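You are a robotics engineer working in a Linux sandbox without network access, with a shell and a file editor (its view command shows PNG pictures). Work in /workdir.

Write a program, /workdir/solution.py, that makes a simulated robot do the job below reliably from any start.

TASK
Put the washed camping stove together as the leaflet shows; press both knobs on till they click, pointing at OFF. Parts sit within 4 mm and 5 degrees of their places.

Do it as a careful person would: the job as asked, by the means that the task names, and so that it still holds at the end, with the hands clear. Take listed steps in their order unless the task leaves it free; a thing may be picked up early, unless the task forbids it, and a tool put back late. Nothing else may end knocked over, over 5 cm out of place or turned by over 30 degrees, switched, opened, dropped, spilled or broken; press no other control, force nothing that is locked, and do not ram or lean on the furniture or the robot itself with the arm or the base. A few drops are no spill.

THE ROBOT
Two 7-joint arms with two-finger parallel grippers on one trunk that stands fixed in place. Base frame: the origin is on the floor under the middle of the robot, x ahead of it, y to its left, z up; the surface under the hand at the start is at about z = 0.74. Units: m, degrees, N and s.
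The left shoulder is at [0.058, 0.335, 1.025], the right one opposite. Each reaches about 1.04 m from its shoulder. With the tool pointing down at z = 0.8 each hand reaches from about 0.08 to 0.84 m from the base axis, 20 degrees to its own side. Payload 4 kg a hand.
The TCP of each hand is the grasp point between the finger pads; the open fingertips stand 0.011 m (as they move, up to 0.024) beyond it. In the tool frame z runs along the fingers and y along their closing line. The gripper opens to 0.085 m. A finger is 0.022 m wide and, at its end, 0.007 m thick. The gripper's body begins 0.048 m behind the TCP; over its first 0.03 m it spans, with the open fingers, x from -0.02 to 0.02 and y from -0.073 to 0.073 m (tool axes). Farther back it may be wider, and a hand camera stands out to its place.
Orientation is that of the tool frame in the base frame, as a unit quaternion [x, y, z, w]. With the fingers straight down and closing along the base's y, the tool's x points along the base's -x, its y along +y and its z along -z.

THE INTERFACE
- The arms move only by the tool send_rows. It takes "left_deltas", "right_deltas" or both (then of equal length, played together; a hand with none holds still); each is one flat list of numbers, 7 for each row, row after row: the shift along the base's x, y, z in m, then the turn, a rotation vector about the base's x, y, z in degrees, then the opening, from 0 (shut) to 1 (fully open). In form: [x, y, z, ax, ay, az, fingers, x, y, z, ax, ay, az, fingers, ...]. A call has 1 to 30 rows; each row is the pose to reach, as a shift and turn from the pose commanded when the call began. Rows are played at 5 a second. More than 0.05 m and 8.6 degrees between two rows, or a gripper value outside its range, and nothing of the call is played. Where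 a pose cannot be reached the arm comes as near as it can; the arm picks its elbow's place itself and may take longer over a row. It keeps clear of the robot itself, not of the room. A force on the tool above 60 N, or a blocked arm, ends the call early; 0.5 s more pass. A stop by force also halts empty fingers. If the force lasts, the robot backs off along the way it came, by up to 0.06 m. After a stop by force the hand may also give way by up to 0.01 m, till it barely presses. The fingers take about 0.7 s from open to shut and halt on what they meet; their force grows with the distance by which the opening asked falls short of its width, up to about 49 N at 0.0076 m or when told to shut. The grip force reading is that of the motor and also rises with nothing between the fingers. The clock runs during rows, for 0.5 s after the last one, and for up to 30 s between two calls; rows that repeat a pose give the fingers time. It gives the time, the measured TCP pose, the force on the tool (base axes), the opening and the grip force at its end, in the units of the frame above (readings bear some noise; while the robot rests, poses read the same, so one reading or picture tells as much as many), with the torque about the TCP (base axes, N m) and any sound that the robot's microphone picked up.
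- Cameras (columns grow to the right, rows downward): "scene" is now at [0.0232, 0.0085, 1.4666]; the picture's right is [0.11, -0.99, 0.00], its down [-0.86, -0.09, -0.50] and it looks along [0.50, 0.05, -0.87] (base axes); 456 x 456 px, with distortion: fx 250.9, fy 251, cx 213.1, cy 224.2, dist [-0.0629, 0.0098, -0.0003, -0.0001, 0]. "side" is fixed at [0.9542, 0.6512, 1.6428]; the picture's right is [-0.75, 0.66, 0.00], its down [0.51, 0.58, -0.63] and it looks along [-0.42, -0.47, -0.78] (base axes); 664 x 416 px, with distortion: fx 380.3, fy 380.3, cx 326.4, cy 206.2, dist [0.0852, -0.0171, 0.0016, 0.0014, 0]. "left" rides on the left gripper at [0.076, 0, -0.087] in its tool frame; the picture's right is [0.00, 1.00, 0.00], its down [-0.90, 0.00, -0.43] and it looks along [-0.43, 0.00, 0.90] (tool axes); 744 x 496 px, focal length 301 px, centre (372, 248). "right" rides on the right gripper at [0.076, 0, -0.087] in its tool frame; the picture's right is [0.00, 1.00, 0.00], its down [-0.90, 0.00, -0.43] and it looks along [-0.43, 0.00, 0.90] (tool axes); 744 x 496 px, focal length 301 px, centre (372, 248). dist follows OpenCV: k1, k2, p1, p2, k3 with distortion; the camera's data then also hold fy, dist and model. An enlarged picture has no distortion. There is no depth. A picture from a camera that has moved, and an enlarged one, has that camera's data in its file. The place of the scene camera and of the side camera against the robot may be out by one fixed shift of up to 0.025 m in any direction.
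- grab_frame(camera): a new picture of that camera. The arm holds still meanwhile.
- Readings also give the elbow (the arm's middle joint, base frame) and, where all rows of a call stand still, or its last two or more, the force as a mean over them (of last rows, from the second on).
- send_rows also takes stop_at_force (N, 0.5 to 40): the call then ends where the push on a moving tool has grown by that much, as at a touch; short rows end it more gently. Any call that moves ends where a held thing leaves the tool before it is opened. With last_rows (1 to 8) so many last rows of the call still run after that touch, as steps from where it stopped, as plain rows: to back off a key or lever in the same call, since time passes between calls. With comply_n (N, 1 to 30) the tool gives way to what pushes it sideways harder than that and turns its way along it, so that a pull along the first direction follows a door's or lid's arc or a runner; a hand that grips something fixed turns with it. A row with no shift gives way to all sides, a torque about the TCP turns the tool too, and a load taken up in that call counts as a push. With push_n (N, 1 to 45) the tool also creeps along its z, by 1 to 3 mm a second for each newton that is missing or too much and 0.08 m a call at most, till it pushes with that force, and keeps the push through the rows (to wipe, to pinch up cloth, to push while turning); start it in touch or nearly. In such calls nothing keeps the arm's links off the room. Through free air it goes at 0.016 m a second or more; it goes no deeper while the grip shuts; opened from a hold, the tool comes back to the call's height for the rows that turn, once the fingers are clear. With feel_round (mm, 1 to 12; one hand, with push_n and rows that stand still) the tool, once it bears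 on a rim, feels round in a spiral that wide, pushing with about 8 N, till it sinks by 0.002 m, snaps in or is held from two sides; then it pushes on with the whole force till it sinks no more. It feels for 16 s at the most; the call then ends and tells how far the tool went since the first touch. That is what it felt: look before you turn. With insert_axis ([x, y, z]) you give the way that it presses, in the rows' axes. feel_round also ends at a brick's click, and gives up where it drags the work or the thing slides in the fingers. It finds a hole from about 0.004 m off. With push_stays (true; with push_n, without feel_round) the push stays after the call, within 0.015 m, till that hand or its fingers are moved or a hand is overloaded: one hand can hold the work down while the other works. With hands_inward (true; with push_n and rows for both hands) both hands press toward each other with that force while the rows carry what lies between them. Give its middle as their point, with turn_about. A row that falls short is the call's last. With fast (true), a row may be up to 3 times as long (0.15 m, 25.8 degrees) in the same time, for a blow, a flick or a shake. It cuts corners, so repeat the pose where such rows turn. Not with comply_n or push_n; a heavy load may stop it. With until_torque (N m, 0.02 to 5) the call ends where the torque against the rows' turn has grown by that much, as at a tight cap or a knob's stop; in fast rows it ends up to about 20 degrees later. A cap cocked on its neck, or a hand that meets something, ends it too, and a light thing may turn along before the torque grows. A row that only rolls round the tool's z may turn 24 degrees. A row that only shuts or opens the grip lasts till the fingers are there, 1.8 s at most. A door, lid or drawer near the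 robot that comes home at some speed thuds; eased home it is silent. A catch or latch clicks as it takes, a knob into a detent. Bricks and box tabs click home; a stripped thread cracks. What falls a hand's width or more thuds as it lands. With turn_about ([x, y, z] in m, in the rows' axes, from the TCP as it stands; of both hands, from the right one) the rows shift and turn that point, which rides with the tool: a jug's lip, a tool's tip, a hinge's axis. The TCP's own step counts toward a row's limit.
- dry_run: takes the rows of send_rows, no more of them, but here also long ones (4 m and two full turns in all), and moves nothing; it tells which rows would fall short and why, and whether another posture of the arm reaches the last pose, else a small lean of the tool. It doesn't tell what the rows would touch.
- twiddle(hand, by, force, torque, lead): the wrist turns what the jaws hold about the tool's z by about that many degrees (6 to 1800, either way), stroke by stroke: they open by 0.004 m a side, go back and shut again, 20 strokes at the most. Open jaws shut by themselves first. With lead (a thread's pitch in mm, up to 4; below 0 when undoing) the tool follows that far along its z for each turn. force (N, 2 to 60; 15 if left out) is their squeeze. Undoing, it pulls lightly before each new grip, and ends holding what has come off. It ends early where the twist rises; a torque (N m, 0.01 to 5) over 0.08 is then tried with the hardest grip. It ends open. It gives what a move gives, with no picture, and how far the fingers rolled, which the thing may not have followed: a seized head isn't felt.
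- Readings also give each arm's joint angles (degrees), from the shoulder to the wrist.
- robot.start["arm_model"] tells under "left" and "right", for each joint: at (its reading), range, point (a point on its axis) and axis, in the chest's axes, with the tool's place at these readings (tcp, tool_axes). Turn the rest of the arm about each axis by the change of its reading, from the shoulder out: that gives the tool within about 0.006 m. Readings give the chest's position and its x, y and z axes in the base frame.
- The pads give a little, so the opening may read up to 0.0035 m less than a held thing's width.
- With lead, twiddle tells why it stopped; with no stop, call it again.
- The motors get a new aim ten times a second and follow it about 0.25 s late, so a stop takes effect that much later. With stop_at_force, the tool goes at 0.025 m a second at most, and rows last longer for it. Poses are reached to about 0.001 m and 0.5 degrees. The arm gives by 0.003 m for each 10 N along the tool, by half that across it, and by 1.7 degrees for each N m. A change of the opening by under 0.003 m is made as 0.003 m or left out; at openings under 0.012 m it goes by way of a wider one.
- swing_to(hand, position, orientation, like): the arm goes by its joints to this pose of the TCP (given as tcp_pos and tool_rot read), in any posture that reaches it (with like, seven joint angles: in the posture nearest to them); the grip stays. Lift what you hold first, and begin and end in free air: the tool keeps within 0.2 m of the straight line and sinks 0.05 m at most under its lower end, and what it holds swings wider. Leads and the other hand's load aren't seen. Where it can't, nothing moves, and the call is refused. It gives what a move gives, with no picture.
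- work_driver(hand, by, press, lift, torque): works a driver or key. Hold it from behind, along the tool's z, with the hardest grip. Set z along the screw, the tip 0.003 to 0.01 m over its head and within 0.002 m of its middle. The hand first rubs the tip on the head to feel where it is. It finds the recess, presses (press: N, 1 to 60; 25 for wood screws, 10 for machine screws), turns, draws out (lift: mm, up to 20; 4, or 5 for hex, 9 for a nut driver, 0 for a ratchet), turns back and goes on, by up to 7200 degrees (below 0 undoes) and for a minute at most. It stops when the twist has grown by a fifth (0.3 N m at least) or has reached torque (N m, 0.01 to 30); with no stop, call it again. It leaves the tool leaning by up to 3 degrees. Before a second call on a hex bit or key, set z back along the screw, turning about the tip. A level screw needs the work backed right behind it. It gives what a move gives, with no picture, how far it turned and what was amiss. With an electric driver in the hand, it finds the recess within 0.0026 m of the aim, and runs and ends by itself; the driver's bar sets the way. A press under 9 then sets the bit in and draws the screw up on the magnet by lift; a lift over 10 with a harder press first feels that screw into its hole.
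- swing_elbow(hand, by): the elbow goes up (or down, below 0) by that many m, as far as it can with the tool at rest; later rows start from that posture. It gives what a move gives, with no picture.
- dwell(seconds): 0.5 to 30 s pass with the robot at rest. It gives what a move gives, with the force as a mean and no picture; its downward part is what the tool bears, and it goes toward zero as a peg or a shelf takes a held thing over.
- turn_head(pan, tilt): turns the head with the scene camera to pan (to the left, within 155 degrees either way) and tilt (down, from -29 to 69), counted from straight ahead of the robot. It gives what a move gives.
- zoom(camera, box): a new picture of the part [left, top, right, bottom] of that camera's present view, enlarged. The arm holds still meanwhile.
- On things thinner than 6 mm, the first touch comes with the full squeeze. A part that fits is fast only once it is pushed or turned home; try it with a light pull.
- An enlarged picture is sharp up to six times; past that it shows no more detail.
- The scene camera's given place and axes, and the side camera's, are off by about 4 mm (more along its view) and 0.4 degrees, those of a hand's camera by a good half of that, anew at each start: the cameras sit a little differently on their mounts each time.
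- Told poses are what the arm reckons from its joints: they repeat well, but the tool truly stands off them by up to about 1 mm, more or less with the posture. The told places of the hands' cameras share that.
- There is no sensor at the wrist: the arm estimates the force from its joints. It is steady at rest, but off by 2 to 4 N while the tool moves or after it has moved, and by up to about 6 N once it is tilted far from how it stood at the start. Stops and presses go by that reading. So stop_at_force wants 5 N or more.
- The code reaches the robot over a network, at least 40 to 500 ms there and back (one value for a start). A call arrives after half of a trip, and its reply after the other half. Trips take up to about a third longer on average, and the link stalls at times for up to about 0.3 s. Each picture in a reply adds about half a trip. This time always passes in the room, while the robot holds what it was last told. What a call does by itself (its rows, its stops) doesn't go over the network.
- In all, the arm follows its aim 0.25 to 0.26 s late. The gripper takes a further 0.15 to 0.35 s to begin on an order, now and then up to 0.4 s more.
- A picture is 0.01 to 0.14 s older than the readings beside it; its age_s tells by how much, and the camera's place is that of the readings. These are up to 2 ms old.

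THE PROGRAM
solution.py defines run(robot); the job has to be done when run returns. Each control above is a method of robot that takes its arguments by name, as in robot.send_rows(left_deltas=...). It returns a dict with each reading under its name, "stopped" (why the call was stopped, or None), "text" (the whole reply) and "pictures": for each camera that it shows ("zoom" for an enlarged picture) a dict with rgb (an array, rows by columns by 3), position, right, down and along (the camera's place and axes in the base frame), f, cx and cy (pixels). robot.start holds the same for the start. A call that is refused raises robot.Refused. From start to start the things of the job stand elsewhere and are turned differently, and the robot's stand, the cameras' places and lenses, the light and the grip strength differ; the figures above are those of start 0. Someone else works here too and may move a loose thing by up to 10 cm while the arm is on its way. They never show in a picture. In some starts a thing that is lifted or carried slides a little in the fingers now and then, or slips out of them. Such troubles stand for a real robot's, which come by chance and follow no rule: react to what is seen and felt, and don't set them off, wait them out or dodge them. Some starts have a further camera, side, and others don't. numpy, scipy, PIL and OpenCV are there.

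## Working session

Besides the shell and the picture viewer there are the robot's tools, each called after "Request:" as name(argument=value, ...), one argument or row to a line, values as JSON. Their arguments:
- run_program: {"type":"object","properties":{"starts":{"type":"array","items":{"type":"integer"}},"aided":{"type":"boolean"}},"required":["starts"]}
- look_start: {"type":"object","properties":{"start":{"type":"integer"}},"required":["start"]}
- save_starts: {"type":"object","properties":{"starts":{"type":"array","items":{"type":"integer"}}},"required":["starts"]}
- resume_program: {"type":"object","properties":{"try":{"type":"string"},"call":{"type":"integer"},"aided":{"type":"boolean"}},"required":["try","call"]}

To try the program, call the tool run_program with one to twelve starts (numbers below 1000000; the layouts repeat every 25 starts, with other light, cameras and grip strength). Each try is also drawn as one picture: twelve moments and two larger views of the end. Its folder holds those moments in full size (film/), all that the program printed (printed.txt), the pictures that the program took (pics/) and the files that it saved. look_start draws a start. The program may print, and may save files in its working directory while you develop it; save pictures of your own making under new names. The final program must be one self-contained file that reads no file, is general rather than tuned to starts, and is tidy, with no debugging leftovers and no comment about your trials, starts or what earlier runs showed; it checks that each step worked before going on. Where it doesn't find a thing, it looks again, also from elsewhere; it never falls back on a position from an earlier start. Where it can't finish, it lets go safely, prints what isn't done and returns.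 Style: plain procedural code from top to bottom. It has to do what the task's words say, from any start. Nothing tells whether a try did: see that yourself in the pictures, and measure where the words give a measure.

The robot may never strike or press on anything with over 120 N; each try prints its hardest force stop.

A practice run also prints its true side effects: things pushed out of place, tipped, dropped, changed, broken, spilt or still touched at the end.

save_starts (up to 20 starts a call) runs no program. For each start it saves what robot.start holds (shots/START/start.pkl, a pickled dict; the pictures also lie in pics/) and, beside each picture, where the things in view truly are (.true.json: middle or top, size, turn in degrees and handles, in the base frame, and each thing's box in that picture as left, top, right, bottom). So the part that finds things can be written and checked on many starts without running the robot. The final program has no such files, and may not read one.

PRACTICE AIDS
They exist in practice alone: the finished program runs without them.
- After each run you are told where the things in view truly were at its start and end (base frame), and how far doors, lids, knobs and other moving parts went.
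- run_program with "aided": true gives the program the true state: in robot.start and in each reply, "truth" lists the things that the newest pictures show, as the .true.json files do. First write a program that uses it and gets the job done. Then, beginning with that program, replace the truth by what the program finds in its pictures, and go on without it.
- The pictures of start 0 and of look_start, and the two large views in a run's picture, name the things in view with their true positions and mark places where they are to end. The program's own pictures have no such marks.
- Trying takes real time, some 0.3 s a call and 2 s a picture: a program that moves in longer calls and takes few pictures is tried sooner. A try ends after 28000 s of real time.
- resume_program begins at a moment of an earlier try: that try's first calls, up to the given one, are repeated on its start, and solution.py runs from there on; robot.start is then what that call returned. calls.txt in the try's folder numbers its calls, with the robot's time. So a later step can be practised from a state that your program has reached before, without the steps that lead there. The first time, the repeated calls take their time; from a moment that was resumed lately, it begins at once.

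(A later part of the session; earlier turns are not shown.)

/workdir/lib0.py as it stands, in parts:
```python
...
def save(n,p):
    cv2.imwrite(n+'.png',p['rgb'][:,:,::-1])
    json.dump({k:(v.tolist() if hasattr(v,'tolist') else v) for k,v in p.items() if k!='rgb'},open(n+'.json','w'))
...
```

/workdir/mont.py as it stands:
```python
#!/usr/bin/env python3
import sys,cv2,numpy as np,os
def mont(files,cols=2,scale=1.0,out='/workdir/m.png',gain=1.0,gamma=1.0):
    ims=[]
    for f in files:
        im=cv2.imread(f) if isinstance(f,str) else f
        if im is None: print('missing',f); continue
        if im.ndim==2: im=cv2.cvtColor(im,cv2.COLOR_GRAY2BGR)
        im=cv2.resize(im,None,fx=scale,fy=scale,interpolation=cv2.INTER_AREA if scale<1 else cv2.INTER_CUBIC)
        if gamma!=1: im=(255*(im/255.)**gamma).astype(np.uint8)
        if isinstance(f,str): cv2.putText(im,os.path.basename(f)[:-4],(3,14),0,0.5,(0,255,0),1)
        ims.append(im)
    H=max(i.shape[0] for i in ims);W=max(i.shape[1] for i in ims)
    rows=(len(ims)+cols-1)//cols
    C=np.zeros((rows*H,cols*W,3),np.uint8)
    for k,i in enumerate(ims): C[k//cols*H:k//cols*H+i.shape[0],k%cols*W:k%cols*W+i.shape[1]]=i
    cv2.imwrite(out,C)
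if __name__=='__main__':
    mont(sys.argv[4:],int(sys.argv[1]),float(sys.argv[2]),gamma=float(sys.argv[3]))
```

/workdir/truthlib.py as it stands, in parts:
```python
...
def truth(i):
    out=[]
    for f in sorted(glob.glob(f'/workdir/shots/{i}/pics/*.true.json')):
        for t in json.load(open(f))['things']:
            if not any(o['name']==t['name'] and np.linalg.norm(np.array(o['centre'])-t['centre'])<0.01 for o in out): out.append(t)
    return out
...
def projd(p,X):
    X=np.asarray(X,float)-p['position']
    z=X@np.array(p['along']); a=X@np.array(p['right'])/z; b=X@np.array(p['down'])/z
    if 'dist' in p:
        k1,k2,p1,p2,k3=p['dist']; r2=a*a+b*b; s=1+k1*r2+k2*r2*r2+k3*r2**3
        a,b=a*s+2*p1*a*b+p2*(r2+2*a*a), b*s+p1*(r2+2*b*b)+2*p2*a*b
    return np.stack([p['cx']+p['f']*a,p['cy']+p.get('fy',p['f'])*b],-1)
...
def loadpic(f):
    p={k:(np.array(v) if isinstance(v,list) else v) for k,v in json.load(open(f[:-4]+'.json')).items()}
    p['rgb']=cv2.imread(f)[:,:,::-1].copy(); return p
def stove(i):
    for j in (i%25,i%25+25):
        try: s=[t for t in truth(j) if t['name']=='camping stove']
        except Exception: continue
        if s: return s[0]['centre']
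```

View /workdir/m.png

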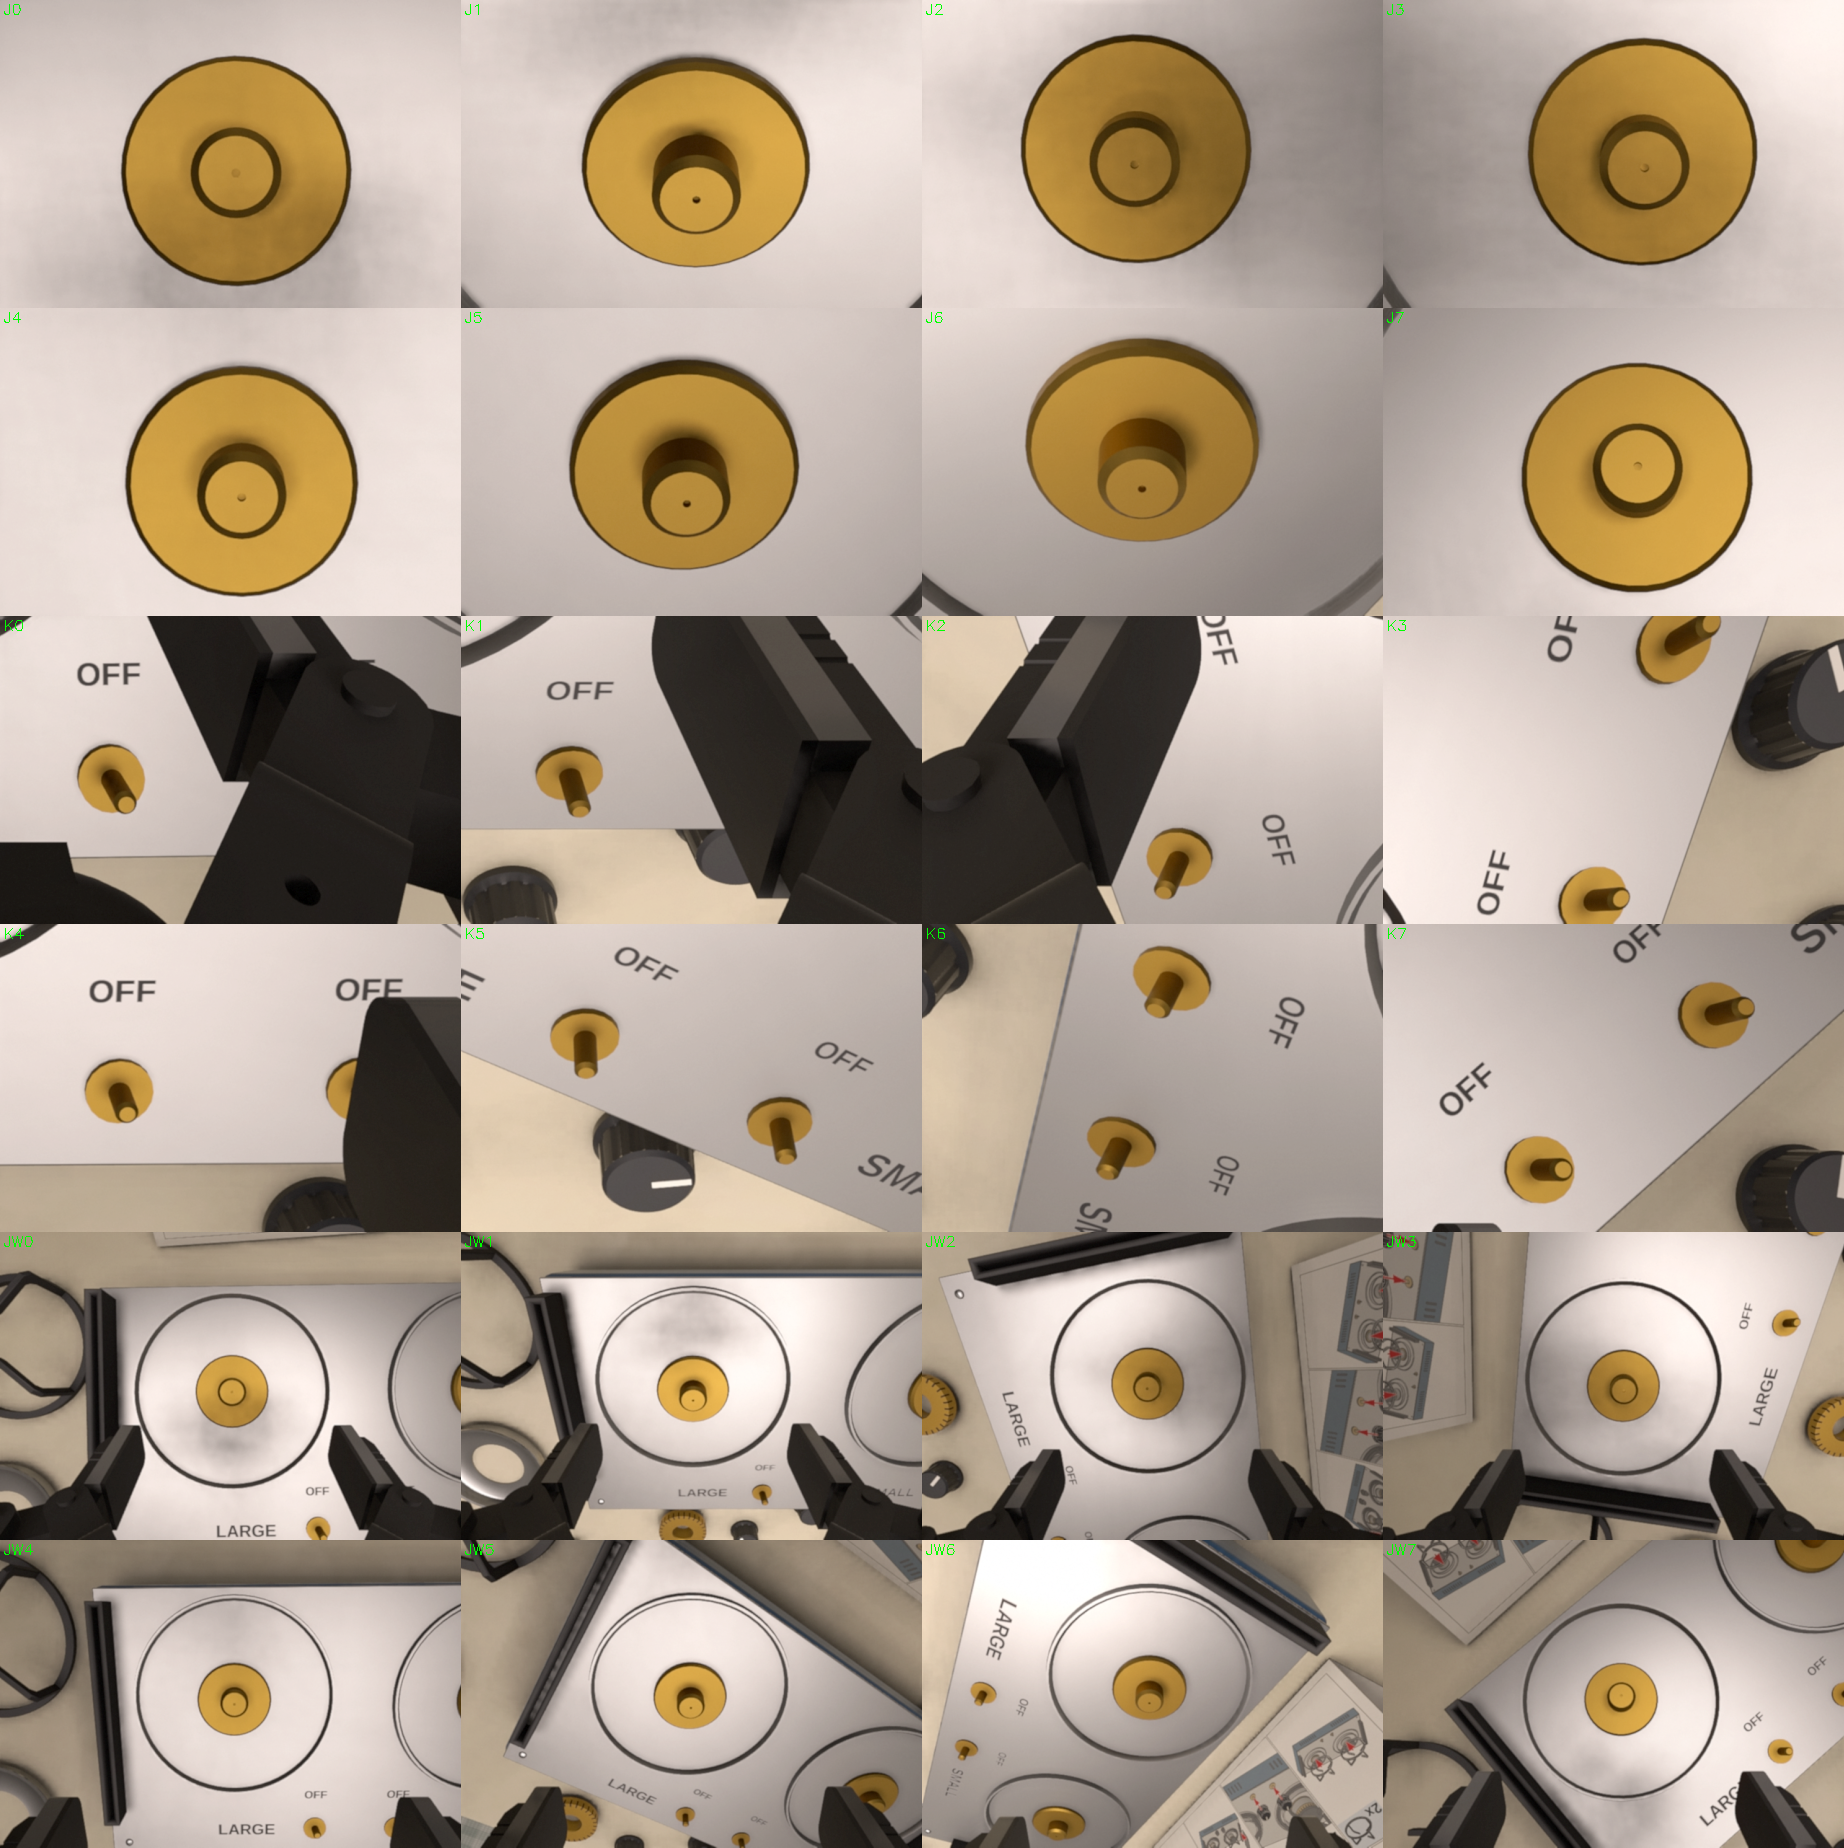

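```bash
cd /workdir; cat > ba0.py <<'E'
from truthlib import *
from scipy.optimize import least_squares
from scipy.spatial.transform import Rotation as Rot
np.set_printoptions(suppress=True,precision=4,linewidth=200)
D='runs/006_start0/'
J=[(236,173),(235,200),(212,165),(262,168),(241,189),(226,196),(220,181),(255,158)]
KL=[(126,188),(119,195),(242,277),(239,282),(128,190),(125,149),(236,88),(180,245)]
KR={3:(331,7),5:(325,234),6:(185,249),7:(363,84)}
obs=[(loadpic(D+'J%d.png'%i),0,u) for i,u in enumerate(J)]+[(loadpic(D+'K%d.png'%i),1,u) for i,u in enumerate(KL)]+[(loadpic(D+'K%d.png'%i),2,u) for i,u in KR.items()]
def fix(p,c):
    A=np.array([p['right'],p['down'],p['along']]).T
    q=dict(p); q['position']=p['position']+A@c[:3]; B=A@Rot.from_rotvec(c[3:]).as_matrix()
    q['right'],q['down'],q['along']=B.T; return q
def res(x):
    r=[]
    for p,k,u in obs:
        X=x[6+3*k:9+3*k]; q=fix(p,x[:6])
        r+=list((projd(q,X)-(np.array(u)+.5)/0.62)*((X-q['position'])@q['along'])/p['f']*1000)
    return np.array(r)
if __name__=='__main__':
    s=least_squares(res,np.r_[np.zeros(6),.68,.144,.815,.578,.082,.815,.578,.018,.815])
    print(s.x[:3]*1000,np.degrees(s.x[3:6]),s.x[6:].reshape(3,3)); print(s.fun.reshape(-1,2).T.round(2)); print(list(s.x[:6]))
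E
python3 ba0.py
```

```text
[-4.2765 -4.5293 70.1288] [2.2195 0.9514 4.9259] [[0.6806 0.1443 0.8041]
 [0.6067 0.1029 0.8044]
 [0.5989 0.0599 0.8034]]
[[  2.23   2.75   4.6   -4.22  -2.27   1.75  -0.45  -3.46   9.64   8.71 -10.26  -1.07  -4.5    4.29   4.51  -4.99   1.23  -1.34  -1.6   -5.57]
 [  5.11   3.59   2.23   0.43   1.94  -1.96  -1.44   2.32   9.86   9.48 -21.72  -4.36  -6.59  -0.9    4.31  -2.78  -3.87   0.12   1.91   2.32]]
[np.float64(-0.004276506628681284), np.float64(-0.004529314844243226), np.float64(0.07012881150146151), np.float64(0.03873770413961036), np.float64(0.016605180731715595), np.float64(0.08597385968983617)]
```

```bash
cd /workdir; python3 - <<'E'
from ba0 import *
N=[[.68,.144,.815],[.578,.082,.815],[.578,.018,.815]]
for p,k,u in obs:
    print(k,u,(projd(p,N[k])*.62).round(1),p['position'],p['along'],p['f'],p['cx'],p['cy'],p['rgb'].shape)
E
```

```text
0 (236, 173) [236.4 153.1] [0.6817 0.1437 0.9988] [-0.015  -0.0001 -0.9999] 1408.2 383.7 255.0 (496, 744, 3)
0 (235, 200) [233.6 183.8] [0.7658 0.1459 0.9802] [-0.4288 -0.0034 -0.9034] 1417.1 367.3 245.6 (496, 744, 3)
0 (212, 165) [230.5 170.9] [0.6869 0.1794 0.9965] [-0.0512 -0.2612 -0.9639] 1408.2 369.7 379.0 (496, 744, 3)
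0 (262, 168) [228.4 160.4] [0.6861 0.1103 0.9966] [-0.046   0.2611 -0.9643] 1408.2 367.3 374.3 (496, 744, 3)
0 (241, 189) [238.5 166.7] [0.7397 0.1439 1.1237] [-0.2683  0.0025 -0.9633] 2332.3 379.8 457.2 (496, 744, 3)
0 (226, 196) [236.2 183. ] [0.7797 0.2235 1.0431] [-0.4492 -0.3258 -0.832 ] 1930.2 346.3 450.0 (496, 744, 3)
0 (220, 181) [228.  198.3] [0.5979 0.2856 1.0269] [ 0.3606 -0.6208 -0.6962] 1938.5 368.8 599.1 (496, 744, 3)
0 (255, 158) [236.9 136.6] [0.648  0.1711 1.046 ] [ 0.0609 -0.0507 -0.9969] 1756.1 380.8 396.8 (496, 744, 3)
1 (126, 188) [132.7 186. ] [0.6818 0.1438 0.9991] [-0.0143 -0.0005 -0.9999] 1233.6 -201.9 -368.9 (496, 744, 3)
1 (119, 195) [125.1 203.1] [0.7658 0.1459 0.9805] [-0.4276 -0.0029 -0.904 ] 1512.8 -211.1 -325.1 (496, 744, 3)
1 (242, 277) [174.5  82.7] [0.687  0.1795 0.9968] [-0.0513 -0.2616 -0.9638] 1417.1 894.7 -295.9 (496, 744, 3)
1 (239, 282) [228.  274.8] [0.6861 0.1102 0.9968] [-0.0459  0.2612 -0.9642] 1119.5 -353.4 811.6 (496, 744, 3)
1 (128, 190) [126.6 180.6] [0.7397 0.144  1.1236] [-0.2684  0.0027 -0.9633] 2216.8 -206.3 -182.9 (496, 744, 3)
1 (125, 149) [133.4 153.5] [0.7797 0.2236 1.043 ] [-0.4494 -0.3255 -0.832 ] 2163.3 210.3 -273.2 (496, 744, 3)
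1 (236, 88) [239.5 110.7] [0.5981 0.2855 1.0267] [ 0.3592 -0.6211 -0.6966] 1835.2 1207.5 427.9 (496, 744, 3)
1 (180, 245) [172.8 229.4] [0.6481 0.1711 1.0459] [ 0.0606 -0.0509 -0.9969] 1523.1 -470.7 275.8 (496, 744, 3)
2 (331, 7) [325.3 -19.8] [0.6861 0.1102 0.9968] [-0.0459  0.2612 -0.9642] 1119.5 -353.4 811.6 (496, 744, 3)
2 (325, 234) [339.8 243.5] [0.7797 0.2236 1.043 ] [-0.4494 -0.3255 -0.832 ] 2163.3 210.3 -273.2 (496, 744, 3)
2 (185, 249) [186.5 274. ] [0.5981 0.2855 1.0267] [ 0.3592 -0.6211 -0.6966] 1835.2 1207.5 427.9 (496, 744, 3)
2 (363, 84) [363.7  62.1] [0.6481 0.1711 1.0459] [ 0.0606 -0.0509 -0.9969] 1523.1 -470.7 275.8 (496, 744, 3)
```

```bash
cd /workdir; sed -i 's/\[(loadpic(D+.K%d.png.%i),1,u)/[(loadpic(D+"K%d.png"%i),2 if i==2 else 1,u)/' ba0.py; python3 ba0.py
```

```text
[-1.6842  1.058  -6.0679] [-0.0135 -0.0618 -0.3411] [[0.6744 0.1456 0.815 ]
 [0.5712 0.0813 0.8112]
 [0.5716 0.0174 0.8111]]
[[ 0.33 -0.24  0.09 -0.23 -0.09 -0.29 -0.18  0.4   0.27  0.08  0.02 -0.25 -0.27  0.29 -0.2   0.19 -0.22  0.18 -0.02  0.16]
 [ 0.13 -0.   -0.04  0.16 -0.16 -0.19  0.18 -0.06 -0.02  0.42 -0.3   0.23 -0.25 -0.15 -0.25 -0.07  0.04  0.39 -0.05  0.01]]
[np.float64(-0.0016841849349200075), np.float64(0.0010579711204959487), np.float64(-0.006067919204770287), np.float64(-0.00023524972038036087), np.float64(-0.001078531357338254), np.float64(-0.0059529274405219984)]
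```

```bash
cd /workdir; cat > geo.py <<'E'
from truthlib import *
from scipy.optimize import least_squares
from scipy.spatial.transform import Rotation as Rot
from scipy.ndimage import map_coordinates
from mont import mont
np.set_printoptions(suppress=True,precision=4,linewidth=200)
CAL0=np.array([-0.00168,0.00106,-0.00607,-0.000235,-0.00108,-0.00595])
def fix(p,c):
    A=np.array([p['right'],p['down'],p['along']]).T
    q=dict(p); q['position']=p['position']+A@c[:3]; B=A@Rot.from_rotvec(c[3:]).as_matrix()
    q['right'],q['down'],q['along']=B.T; return q
def prep(p,s=1.0):
    L=cv2.GaussianBlur(np.log(p['rgb'].astype(np.float32)+25),(0,0),s)
    p['gx']=cv2.Sobel(L,-1,1,0,ksize=3)/8; p['gy']=cv2.Sobel(L,-1,0,1,ksize=3)/8; return p
def samp(im,uv): return cv2.remap(im,uv[...,0].astype(np.float32)-.5,uv[...,1].astype(np.float32)-.5,cv2.INTER_LINEAR)
def search(p,q,P,T,reach):
    u=projd(q,P); t=projd(q,P+1e-4*T)-u; t/=np.linalg.norm(t,axis=1)[:,None]; n=np.c_[-t[:,1],t[:,0]]
    o=np.arange(-reach-1,reach+1.01,.5)
    uv=u[:,None]+o[None,:,None]*n[:,None]
    g=np.linalg.norm(samp(p['gx'],uv)*n[:,0,None,None]+samp(p['gy'],uv)*n[:,1,None,None],axis=2)
    pk=(g[:,1:-1]>=g[:,:-2])&(g[:,1:-1]>g[:,2:])
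    sc=np.where(pk,np.minimum(g[:,1:-1],.08)*np.exp(-(o[1:-1]/reach)**2),0); k=sc.argmax(1)+1; i=np.arange(len(u))
    a,b,c=g[i,k-1],g[i,k],g[i,k+1]; d=o[k]+.25*(a-c)/np.minimum(a-2*b+c,-1e-9)
    w=np.clip((b-.012)/.04,0,1)*(sc.max(1)>0)
    return n,(u*n).sum(1)+np.clip(d,-reach-1,reach+1),w
def circ(c,r,z,n=72,a0=0,a1=360):
    a=np.radians(np.linspace(a0,a1,n,endpoint=False)); 
    return np.c_[c[0]+r*np.cos(a),c[1]+r*np.sin(a),np.full(n,z)],np.c_[-np.sin(a),np.cos(a),np.zeros(n)]
def seg(a,b,n=20):
    a=np.array(a,float);b=np.array(b,float); t=(np.arange(n)+.5)[:,None]/n
    return a+t*(b-a),np.tile((b-a)/np.linalg.norm(b-a),(n,1))
def cat(L): return np.vstack([l[0] for l in L]),np.vstack([l[1] for l in L])
def fit(pics,model,x0,reaches=(8,5,3,2,2),prior=None):
    x=np.array(x0,float)
    for reach in reaches:
        obs=[]
        for i,p in enumerate(pics):
            q,P,T=model(x,i,p); obs.append(search(p,q,P,T,reach))
        def res(y):
            r=[]
            for i,p in enumerate(pics):
                q,P,T=model(y,i,p); n,t,w=obs[i]; r.append(w*((projd(q,P)*n).sum(1)-t))
            if prior is not None: r.append(prior(y))
            return np.concatenate(r)
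        s=least_squares(res,x,loss='cauchy',f_scale=reach/4,x_scale=1e-3); x=s.x
    print('median abs res',np.median(np.abs(s.fun[s.fun!=0])))
    return x
def draw(pics,model,x,cols=2,scale=1.0,out='/workdir/m.png'):
    ims=[]
    for i,p in enumerate(pics):
        q,P,T=model(x,i,p); im=(255*(p['rgb'][:,:,::-1]/255.)**.7).astype(np.uint8).copy()
        for u in projd(q,P):
            if np.all(np.abs(u)<5000): cv2.circle(im,(int((u[0]-.5)*16),int((u[1]-.5)*16)),14,(255,0,255),-1,cv2.LINE_AA,4)
        ims.append(im)
    mont(ims,cols,scale,out)
def near(c,p,half=70):
    a=np.degrees(np.arctan2(*(p['position'][:2]-c[:2])[::-1])); return dict(a0=a-half,a1=a+half,n=28)
def far(c,p,half=70):
    a=180+np.degrees(np.arctan2(*(p['position'][:2]-c[:2])[::-1])); return dict(a0=a-half,a1=a+half,n=28)
E
cat > g1.py <<'E'
from geo import *
D='runs/006_start0/'
pics=[prep(loadpic(D+'%s%d.png'%(k,i))) for k in ('J','JW','K') for i in range(8)]
names='jx jy jz rtop rdisc zdisc rrim zrim sx sy sy2 sz srt srb szb'.split()
x0=np.r_[CAL0,.6744,.1456,.815,.0077,.025,.803,.070,.805,.5712,.0813,.0174,.811,.002,.009,.797,np.zeros(24)]
def model(x,i,p):
    jx,jy,jz,rtop,rdisc,zdisc,rrim,zrim,sx,sy,sy2,sz,srt,srb,szb=x[6:21]
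    q=fix(p,x[:6]); q['position']=q['position']+x[21+3*(i%8):24+3*(i%8)]
    if i<8: L=[circ([jx,jy],rtop,jz),circ([jx,jy],rdisc,zdisc)]
    elif i<16: L=[circ([jx,jy],rdisc,zdisc),circ([jx,jy],rrim,zrim,144)]
    else: L=[circ([sx,y],r,z,24) for y in (sy,sy2) for r,z in ((srt,sz),(srb,szb))]
    return (q,)+cat(L)
if __name__=='__main__':
    draw([pics[i] for i in (0,1,6,8,9,14,16,21,22)],model,x0,3,.8)
E
python3 g1.py
```

```text
(no output)
```

View /workdir/m.png

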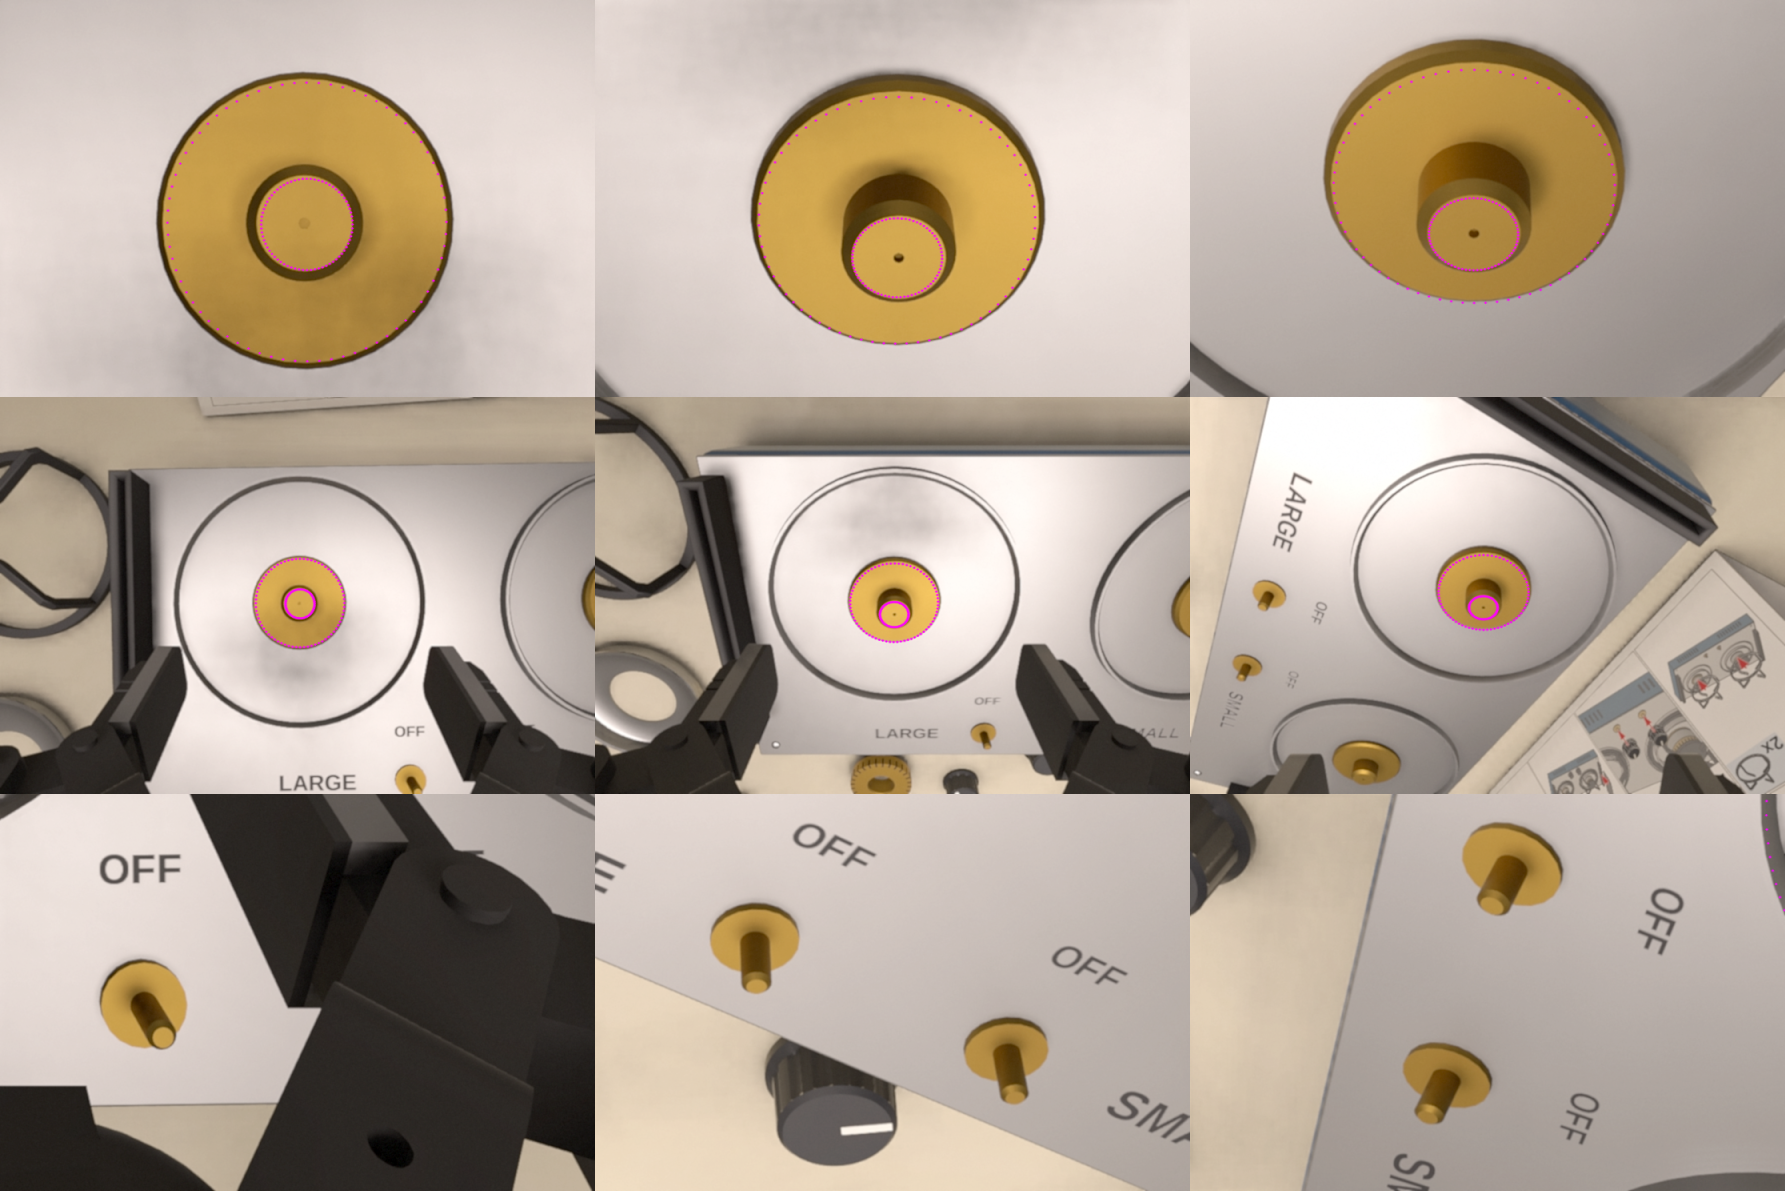

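```bash
cd /workdir; sed -i "s/q,P,T=model(x,i,p); im=/q,P,T=model(x,p.get('i',i),p); im=/" geo.py; cat >> g1.py <<'E'
    for i,p in enumerate(pics): p['i']=i
    x0[9:14]=[.008,.0252,.7995,.0695,.7955]; x0[20]=.796
    pr=lambda y: y[21:]*2e4
    x=fit(pics,model,x0,(6,4,3,2,2),pr)
    print(x[:3]*1e3,np.degrees(x[3:6])); print(dict(zip(names,x[6:21].round(5)))); print(x[21:].reshape(-1,3)*1e3); np.save('g1.npy',x)
    draw([pics[i] for i in (0,1,6,8,9,14,16,21,22)],model,x,3,.8)
E
python3 g1.py
```

```text
median abs res 0.23915049907595431
[-1.7902  1.4751 -5.0435] [ 0.052  -0.1241  0.4077]
{'jx': np.float64(0.67444), 'jy': np.float64(0.14564), 'jz': np.float64(0.81575), 'rtop': np.float64(0.00804), 'rdisc': np.float64(0.02539), 'zdisc': np.float64(0.80279), 'rrim': np.float64(0.0693), 'zrim': np.float64(0.79809), 'sx': np.float64(0.57099), 'sy': np.float64(0.08315), 'sy2': np.float64(0.01958), 'sz': np.float64(0.81172), 'srt': np.float64(0.00202), 'srb': np.float64(0.00892), 'szb': np.float64(0.79821)}
[[ 0.0103 -0.718   0.0112]
 [-0.0019 -0.1783  0.5336]
 [ 0.2387  0.003  -0.0066]
 [ 0.0036  0.0046  0.4274]
 [ 0.0652  0.0197 -0.6655]
 [ 0.0009 -0.0261  0.0048]
 [-0.0125 -0.3327  0.3862]
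 [-0.0287 -0.6995 -0.0152]]
```

View /workdir/m.png

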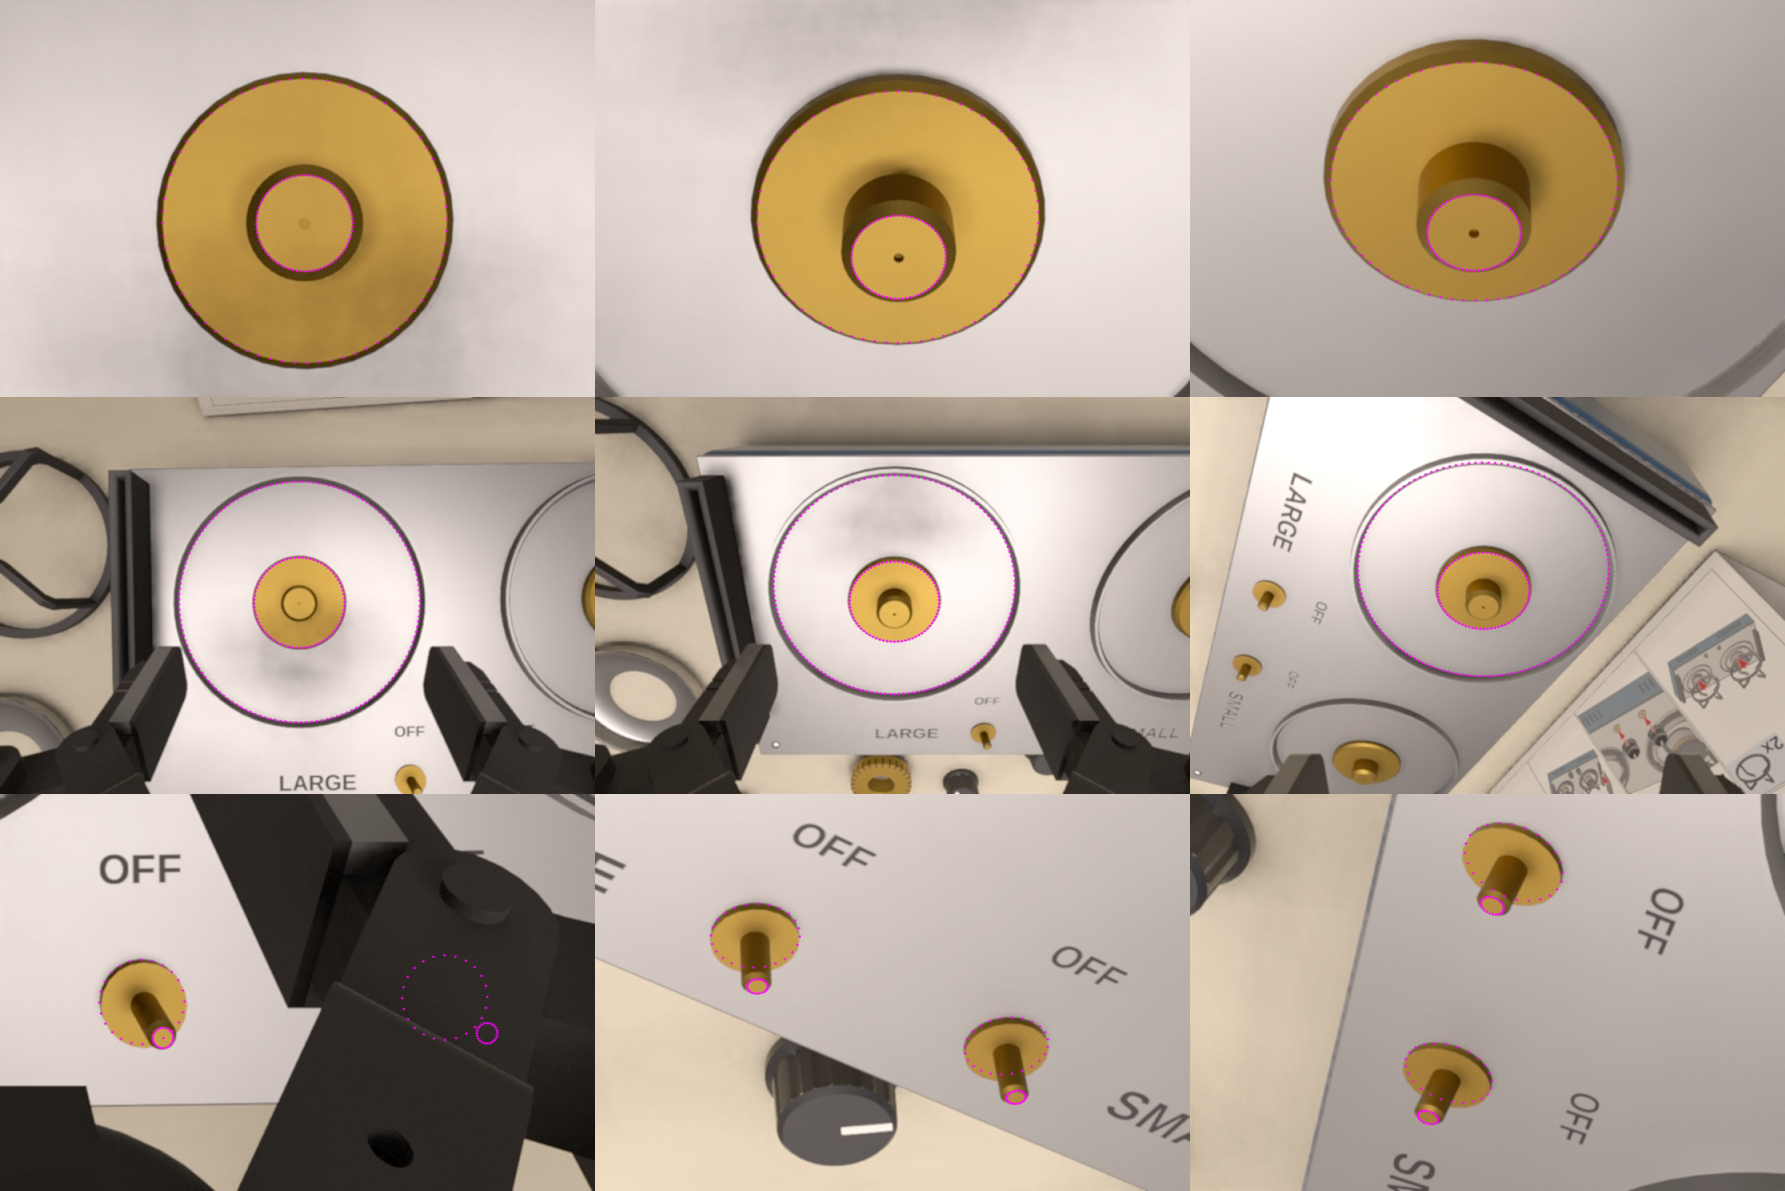

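```bash
cd /workdir; cat > lib1.py <<'E'
import numpy as np, cv2, pickle, json
from scipy.spatial.transform import Rotation as Rot
class S: pass
SH={'left':np.array([0.06,0.33,1.025]),'right':np.array([0.06,-0.33,1.025])}
def save(n,p,h=None):
    cv2.imwrite(n+'.png',p['rgb'][:,:,::-1])
    d={k:(v.tolist() if hasattr(v,'tolist') else v) for k,v in p.items() if k!='rgb'}
    if h: d.update(hand=h,tcp=list(S.last[h+'_tcp_pos']),quat=list(S.last[h+'_tool_rot']),width=S.last[h+'_grip_width'],joints=list(S.last[h+'_joint angles']))
    json.dump(d,open(n+'.json','w'))
def Rz(a): return Rot.from_euler('z',a,degrees=True)
def tool(yaw=0,lean=0):
    return Rz(yaw)*Rot.from_euler('y',-lean,degrees=True)*Rot.from_quat([1,0,0,0])
def init(robot):
    S.robot=robot; S.last=robot.start
    S.grip={h:min(1,robot.start[h+'_grip_width']/0.085) for h in ('left','right')}
def pose(h): return np.array(S.last[h+'_tcp_pos']),Rot.from_quat(S.last[h+'_tool_rot'])
def yawof(R):
    y=R.apply([0,1,0]); return np.degrees(np.arctan2(y[0],-y[1]))
def rows(h,L,**kw):
    r=S.robot.send_rows(**{h+'_deltas':[float(x) for l in L for x in l]},**kw); S.last=r
    if r['stopped']: print('STOP',r['stopped'])
    return r
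def move(h,pos=None,rot=None,grip=None,step=0.04,astep=8,hold=0,**kw):
    p0,r0=pose(h)
    pos=p0 if pos is None else np.array(pos,float)
    rot=r0 if rot is None else rot
    if grip is not None: S.grip[h]=grip
    for _ in range(8):
        p0,r0=pose(h); y0,y1=yawof(r0),yawof(rot)
        j7=S.last[h+'_joint angles'][6]
        if abs(y0)>150 and y0*j7>0: y0-=np.sign(y0)*360
        b0,b1=Rz(-y0)*r0,Rz(-y1)*rot; rv=(b1*b0.inv()).as_rotvec(degrees=True)
        d=pos-p0
        n=int(max(1,np.ceil(np.linalg.norm(d)/step),np.ceil(np.hypot(np.linalg.norm(rv),y1-y0)/astep)))
        m=min(n,30-hold,int(165*n/max(1e-6,np.hypot(np.linalg.norm(rv),y1-y0))))
        L=[]
        for i in list(range(1,m+1))+[m]*hold:
            t=i/n; R=Rz(y0+t*(y1-y0))*Rot.from_rotvec(rv*t,degrees=True)*b0
            L.append(list(d*t)+list((R*r0.inv()).as_rotvec(degrees=True))+[S.grip[h]])
        r=rows(h,L,**kw)
        if r['stopped'] or m==n:
            e=np.linalg.norm(pose(h)[0]-pos)
            if e>0.003 and not kw: print('SHORT',h,round(e,4),r[h+'_joint angles'],[l for l in r['text'].split('\n') if ' hand ' in l])
            return r
def proj(p,X):
    X=np.asarray(X,float)-p['position']
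    z=X@p['along']
    return np.stack([p['cx']+p['f']*(X@p['right'])/z,p['cy']+p['f']*(X@p['down'])/z],-1)
def grab(c): return S.robot.grab_frame(camera=c)['pictures'][c]
def zoomat(c,p,X,rad):
    u=proj(p,X); r=rad*p['f']/((np.array(X)-p['position'])@p['along'])
    H,W=p['rgb'].shape[:2]
    box=[max(0,u[0]-r*W/H),max(0,u[1]-r),min(W,u[0]+r*W/H),min(H,u[1]+r)]
    return S.robot.zoom(camera=c,box=[int(round(b)) for b in box])['pictures']['zoom']
CAM=np.array([0.076,0,-0.087]); ALONG=np.array([-0.43,0,0.903])
def aim(h,X,dist,rot,up=0,**kw):
    a=Rot.from_euler('y',up,degrees=True).apply(ALONG)
    return move(h,np.array(X)-rot.apply(CAM+dist*a),rot,**kw)
def campic(h):
    p,R=pose(h)
    return dict(position=p+R.apply(CAM),right=R.apply([0,1,0]),down=R.apply([-0.903,0,-0.43]),along=R.apply(ALONG),f=300.9,cx=372,cy=248,rgb=np.zeros((496,744,3)))
def zoom(h,X,rad): return zoomat(h,campic(h),X,rad)
def camto(h,C,rot,**kw): return move(h,np.array(C)-rot.apply(CAM),rot,**kw)
def azim(h,X): return np.degrees(np.arctan2(X[1]-SH[h][1],X[0]-SH[h][0]))
E
python3 - <<'E'
from truthlib import *
import json
T={}
for i in range(25):
    a=truth(i)
    T[i]=dict(stove=stove(i),things=[(t['name'],t['centre'],t['yaw']) for t in a if t['name'] not in('camping stove','shield stand')])
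open('/workdir/lay.py','w').write('LAY='+repr(T)+'\n'+'''
def layout(robot):
    tr=robot.start['truth']; tr=tr['things'] if isinstance(tr,dict) else tr
    def sc(L): return sum(any(n==t['name'] and np.linalg.norm(np.array(c)-t['centre'])<0.003 for n,c,y in L['things']) for t in tr)
    return max(LAY.values(),key=sc)
''')
E
cat lib1.py lay.py > solution.py; cat >> solution.py <<'E'
def run(robot):
    init(robot); L=layout(robot); C=np.array(L['stove']); M=np.array([C[0]+0.016,C[1],0.80])
    for h,s in (('left',1),('right',-1)):
        move(h,[0.42,0.36*s,1.06],tool(0,10),grip=0)
    for h,s in (('left',1),('right',-1)):
        camto(h,[0.56,0.28*s,1.16],tool(0,10),hold=1); save(f'{h}_A',grab(h),h)
        camto(h,[0.68,0.33*s,1.14],tool(0,35),hold=1); save(f'{h}_B',grab(h),h)
        for i,(dy,lean,d,up) in enumerate([(0,32,0.21,8),(65,8,0.23,12),(-65,8,0.23,12),(0,12,0.30,20)]):
            r=aim(h,M+[-0.03,0.04*s,0],d,tool(azim(h,M)+dy,lean),up,hold=1)
            save(f'{h}_C{i}',grab(h),h)
            for k in (1,-1):
                try: save(f'{h}_C{i}j{(1-k)//2}',zoom(h,M+[0,0.095*k,0],0.035),h)
                except Exception as e: print(e)
        move(h,[0.42,0.40*s,1.06],tool(0,10))
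    move('left',[0.45,0.3,1.06],tool(0,0))
    move('right',[0.5,-0.15,1.06],tool(0,0),grip=1)
    move('left',[0.5,0.10,1.05],tool(-90,0)); move('left',[0.5,0.10,1.05],tool(-90,60))
    move('left',[0.5,0.10,1.08],tool(-90,100),hold=2)
    save('g_side',zoom('left',[0.5,-0.15,1.14],0.14),'right')
    move('right',rot=tool(-90,0),hold=2); save('g_front',zoom('left',[0.5,-0.15,1.11],0.11),'right')
    move('right',grip=0.4,hold=4); save('g_front40',zoom('left',[0.5,-0.15,1.11],0.11),'right')
    move('right',grip=0.0,hold=4); save('g_front0',zoom('left',[0.5,-0.15,1.11],0.11),'right')
    print(S.last['text'])
E
```

```text
(no output)
```

Request:
run_program(
  starts=[1],
  aided=true,
)

```text
start 1: the program ran to its end; ended at 58 s after 65 calls; force stops 0; side effects: none; picture: runs/007_start1/film.png
truly, at the start (base frame, m): drip ring middle [0.632, 0.402, 0.747], turned -89.0 degrees; large burner body middle [0.563, 0.283, 0.75], turned -87.0 degrees; large flame ring middle [0.577, 0.206, 0.748], turned -94.0 degrees; large burner cap middle [0.613, 0.625, 0.747], turned -128.0 degrees; pan support middle [0.891, 0.411, 0.768], turned -10.0 degrees; wind shield middle [0.648, 0.493, 0.786], turned -90.0 degrees; drip ring middle [0.602, -0.218, 0.747], turned -77.0 degrees; small burner body middle [0.571, -0.082, 0.75], turned -50.0 degrees; small flame ring middle [0.524, 0.038, 0.748], turned 106.0 degrees; small burner cap middle [0.574, -0.387, 0.747], turned -180.0 degrees; pan support middle [0.795, -0.2, 0.768], turned -70.0 degrees; wind shield middle [0.749, -0.334, 0.786], turned -83.0 degrees; stove knob middle [0.607, 0.129, 0.75], turned 173.0 degrees; stove knob middle [0.59, 0.069, 0.75], turned -8.0 degrees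; shield stand middle [0.749, -0.334, 0.755], turned -83.0 degrees; camping stove middle [0.758, 0.1, 0.781], turned -90.0 degrees
truly, at the end (base frame, m): drip ring middle [0.632, 0.402, 0.747], turned -89.0 degrees; large burner body middle [0.563, 0.283, 0.75], turned -87.0 degrees; large flame ring middle [0.577, 0.206, 0.748], turned -94.0 degrees; large burner cap middle [0.613, 0.625, 0.747], turned -128.0 degrees; pan support middle [0.891, 0.411, 0.768], turned -10.0 degrees; wind shield middle [0.648, 0.493, 0.786], turned -90.0 degrees; drip ring middle [0.602, -0.218, 0.747], turned -77.0 degrees; small burner body middle [0.571, -0.082, 0.75], turned -50.0 degrees; small flame ring middle [0.524, 0.038, 0.748], turned 106.0 degrees; small burner cap middle [0.574, -0.387, 0.747], turned -180.0 degrees; pan support middle [0.795, -0.2, 0.768], turned -70.0 degrees; wind shield middle [0.749, -0.334, 0.786], turned -83.0 degrees; stove knob middle [0.607, 0.129, 0.75], turned 173.0 degrees; stove knob middle [0.59, 0.069, 0.75], turned -8.0 degrees; camping stove middle [0.758, 0.1, 0.781], turned -90.0 degrees; shield stand middle [0.749, -0.334, 0.755], turned -83.0 degrees
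at the shoulder); short by 0.011 m and 8.0 degrees)']
SHORT right 0.0724 [-20.6, 65.8, -113.5, 84.5, 65.9, 117.1, 175.4] ['right hand out of reach, approached as far as the arm can: row 1 (row 1: joint 6, 7 at its end (1 is at the shoulder); short by 0.006 m and 8.0 degrees)']
SHORT right 0.2159 [-20.3, 65.8, -113.2, 84.6, 66.1, 117.3, 175.8] ['right hand out of reach, approached as far as the arm can: row 1 (row 1: joint 6, 7 at its end (1 is at the shoulder); short by 0.015 m and 7.0 degrees)']
SHORT right 0.3423 [-20.2, 65.7, -113.1, 84.7, 66.1, 117.1, 175.5] ['right hand out of reach, approached as far as the arm can: row 1 (row 1: joint 6, 7 at its end (1 is at the shoulder); short by 0.018 m and 8.0 degrees)']
SHORT right 0.3818 [-19.0, 67.1, -114.6, 87.2, 67.9, 117.2, 175.4] ['right hand out of reach, approached as far as the arm can: row 1 (row 1: joint 6, 7 at its end (1 is at the shoulder); short by 0.036 m and 7.0 degrees)']
SHORT right 0.2908 [-18.9, 67.2, -114.5, 87.3, 67.9, 117.1, 175.3] ['right hand out of reach, approached as far as the arm can: row 1 (row 1: joint 6, 7 at its end (1 is at the shoulder); short by 0.015 m and 7.0 degrees)']
SHORT right 0.2055 [-18.9, 67.2, -114.6, 87.5, 67.9, 117.1, 175.5] ['right hand out of reach, approached as far as the arm can: row 1 (row 1: joint 6, 7 at its end (1 is at the shoulder); short by 0.014 m and 7.0 degrees)']
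SHORT right 0.0759 [-19.0, 67.7, -115.6, 88.2, 68.3, 117.3, 175.2] ['right hand out of reach, approached as far as the arm can: row 1 (row 1: joint 6, 7 at its end (1 is at the shoulder); short by 0.005 m and 7.0 degrees)']
clock: 57.8
left_tcp_pos: [0.5002, 0.1001, 1.0799]
left_tool_rot: [0.455, -0.455, 0.542, 0.54]
left_force: [0.6, 1.5, -3.0]
left_mean force: [0.6, 1.49, -3.0]
left_torque: [-0.57, 0.04, -0.24]
left_grip_width: 0.0
left_finger_force: 37.9
left_joint angles: [-11.3, 47.5, -2.2, 106.8, -84.9, 101.7, 153.9]
left_elbow: [0.3631, 0.396, 1.3091]
right_tcp_pos: [0.4753, -0.2063, 1.0157]
right_tool_rot: [-0.605, 0.796, -0.029, -0.008]
right_force: [-0.4, 1.1, 1.0]
right_mean force: [-0.31, 1.1, 1.01]
right_torque: [-0.12, 0.02, 0.06]
right_grip_width: 0.0
right_finger_force: 37.7
right_joint angles: [-18.9, 67.7, -115.7, 88.4, 68.1, 117.2, 175.5]
right_elbow: [0.421, -0.469, 1.19]
right joints allow a turn about the tool's z of: [360.0, 0.0]
chest position: [-0.0001, -0.0001, 1.0248]
chest axes: [[1.0, 0.0, 0.0], [0.0, 1.0, 0.0], [0.0, 0.0, 1.0]]
head pan, tilt: [6.7, 39.3]
```

```bash
cd /workdir/runs/; cd $(ls | tail -1); pwd; ../../mont.py 4 0.62 0.8 *_A.png *_B.png *_C?.png g_*.png
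```

```text
/workdir/runs/007_start1
```

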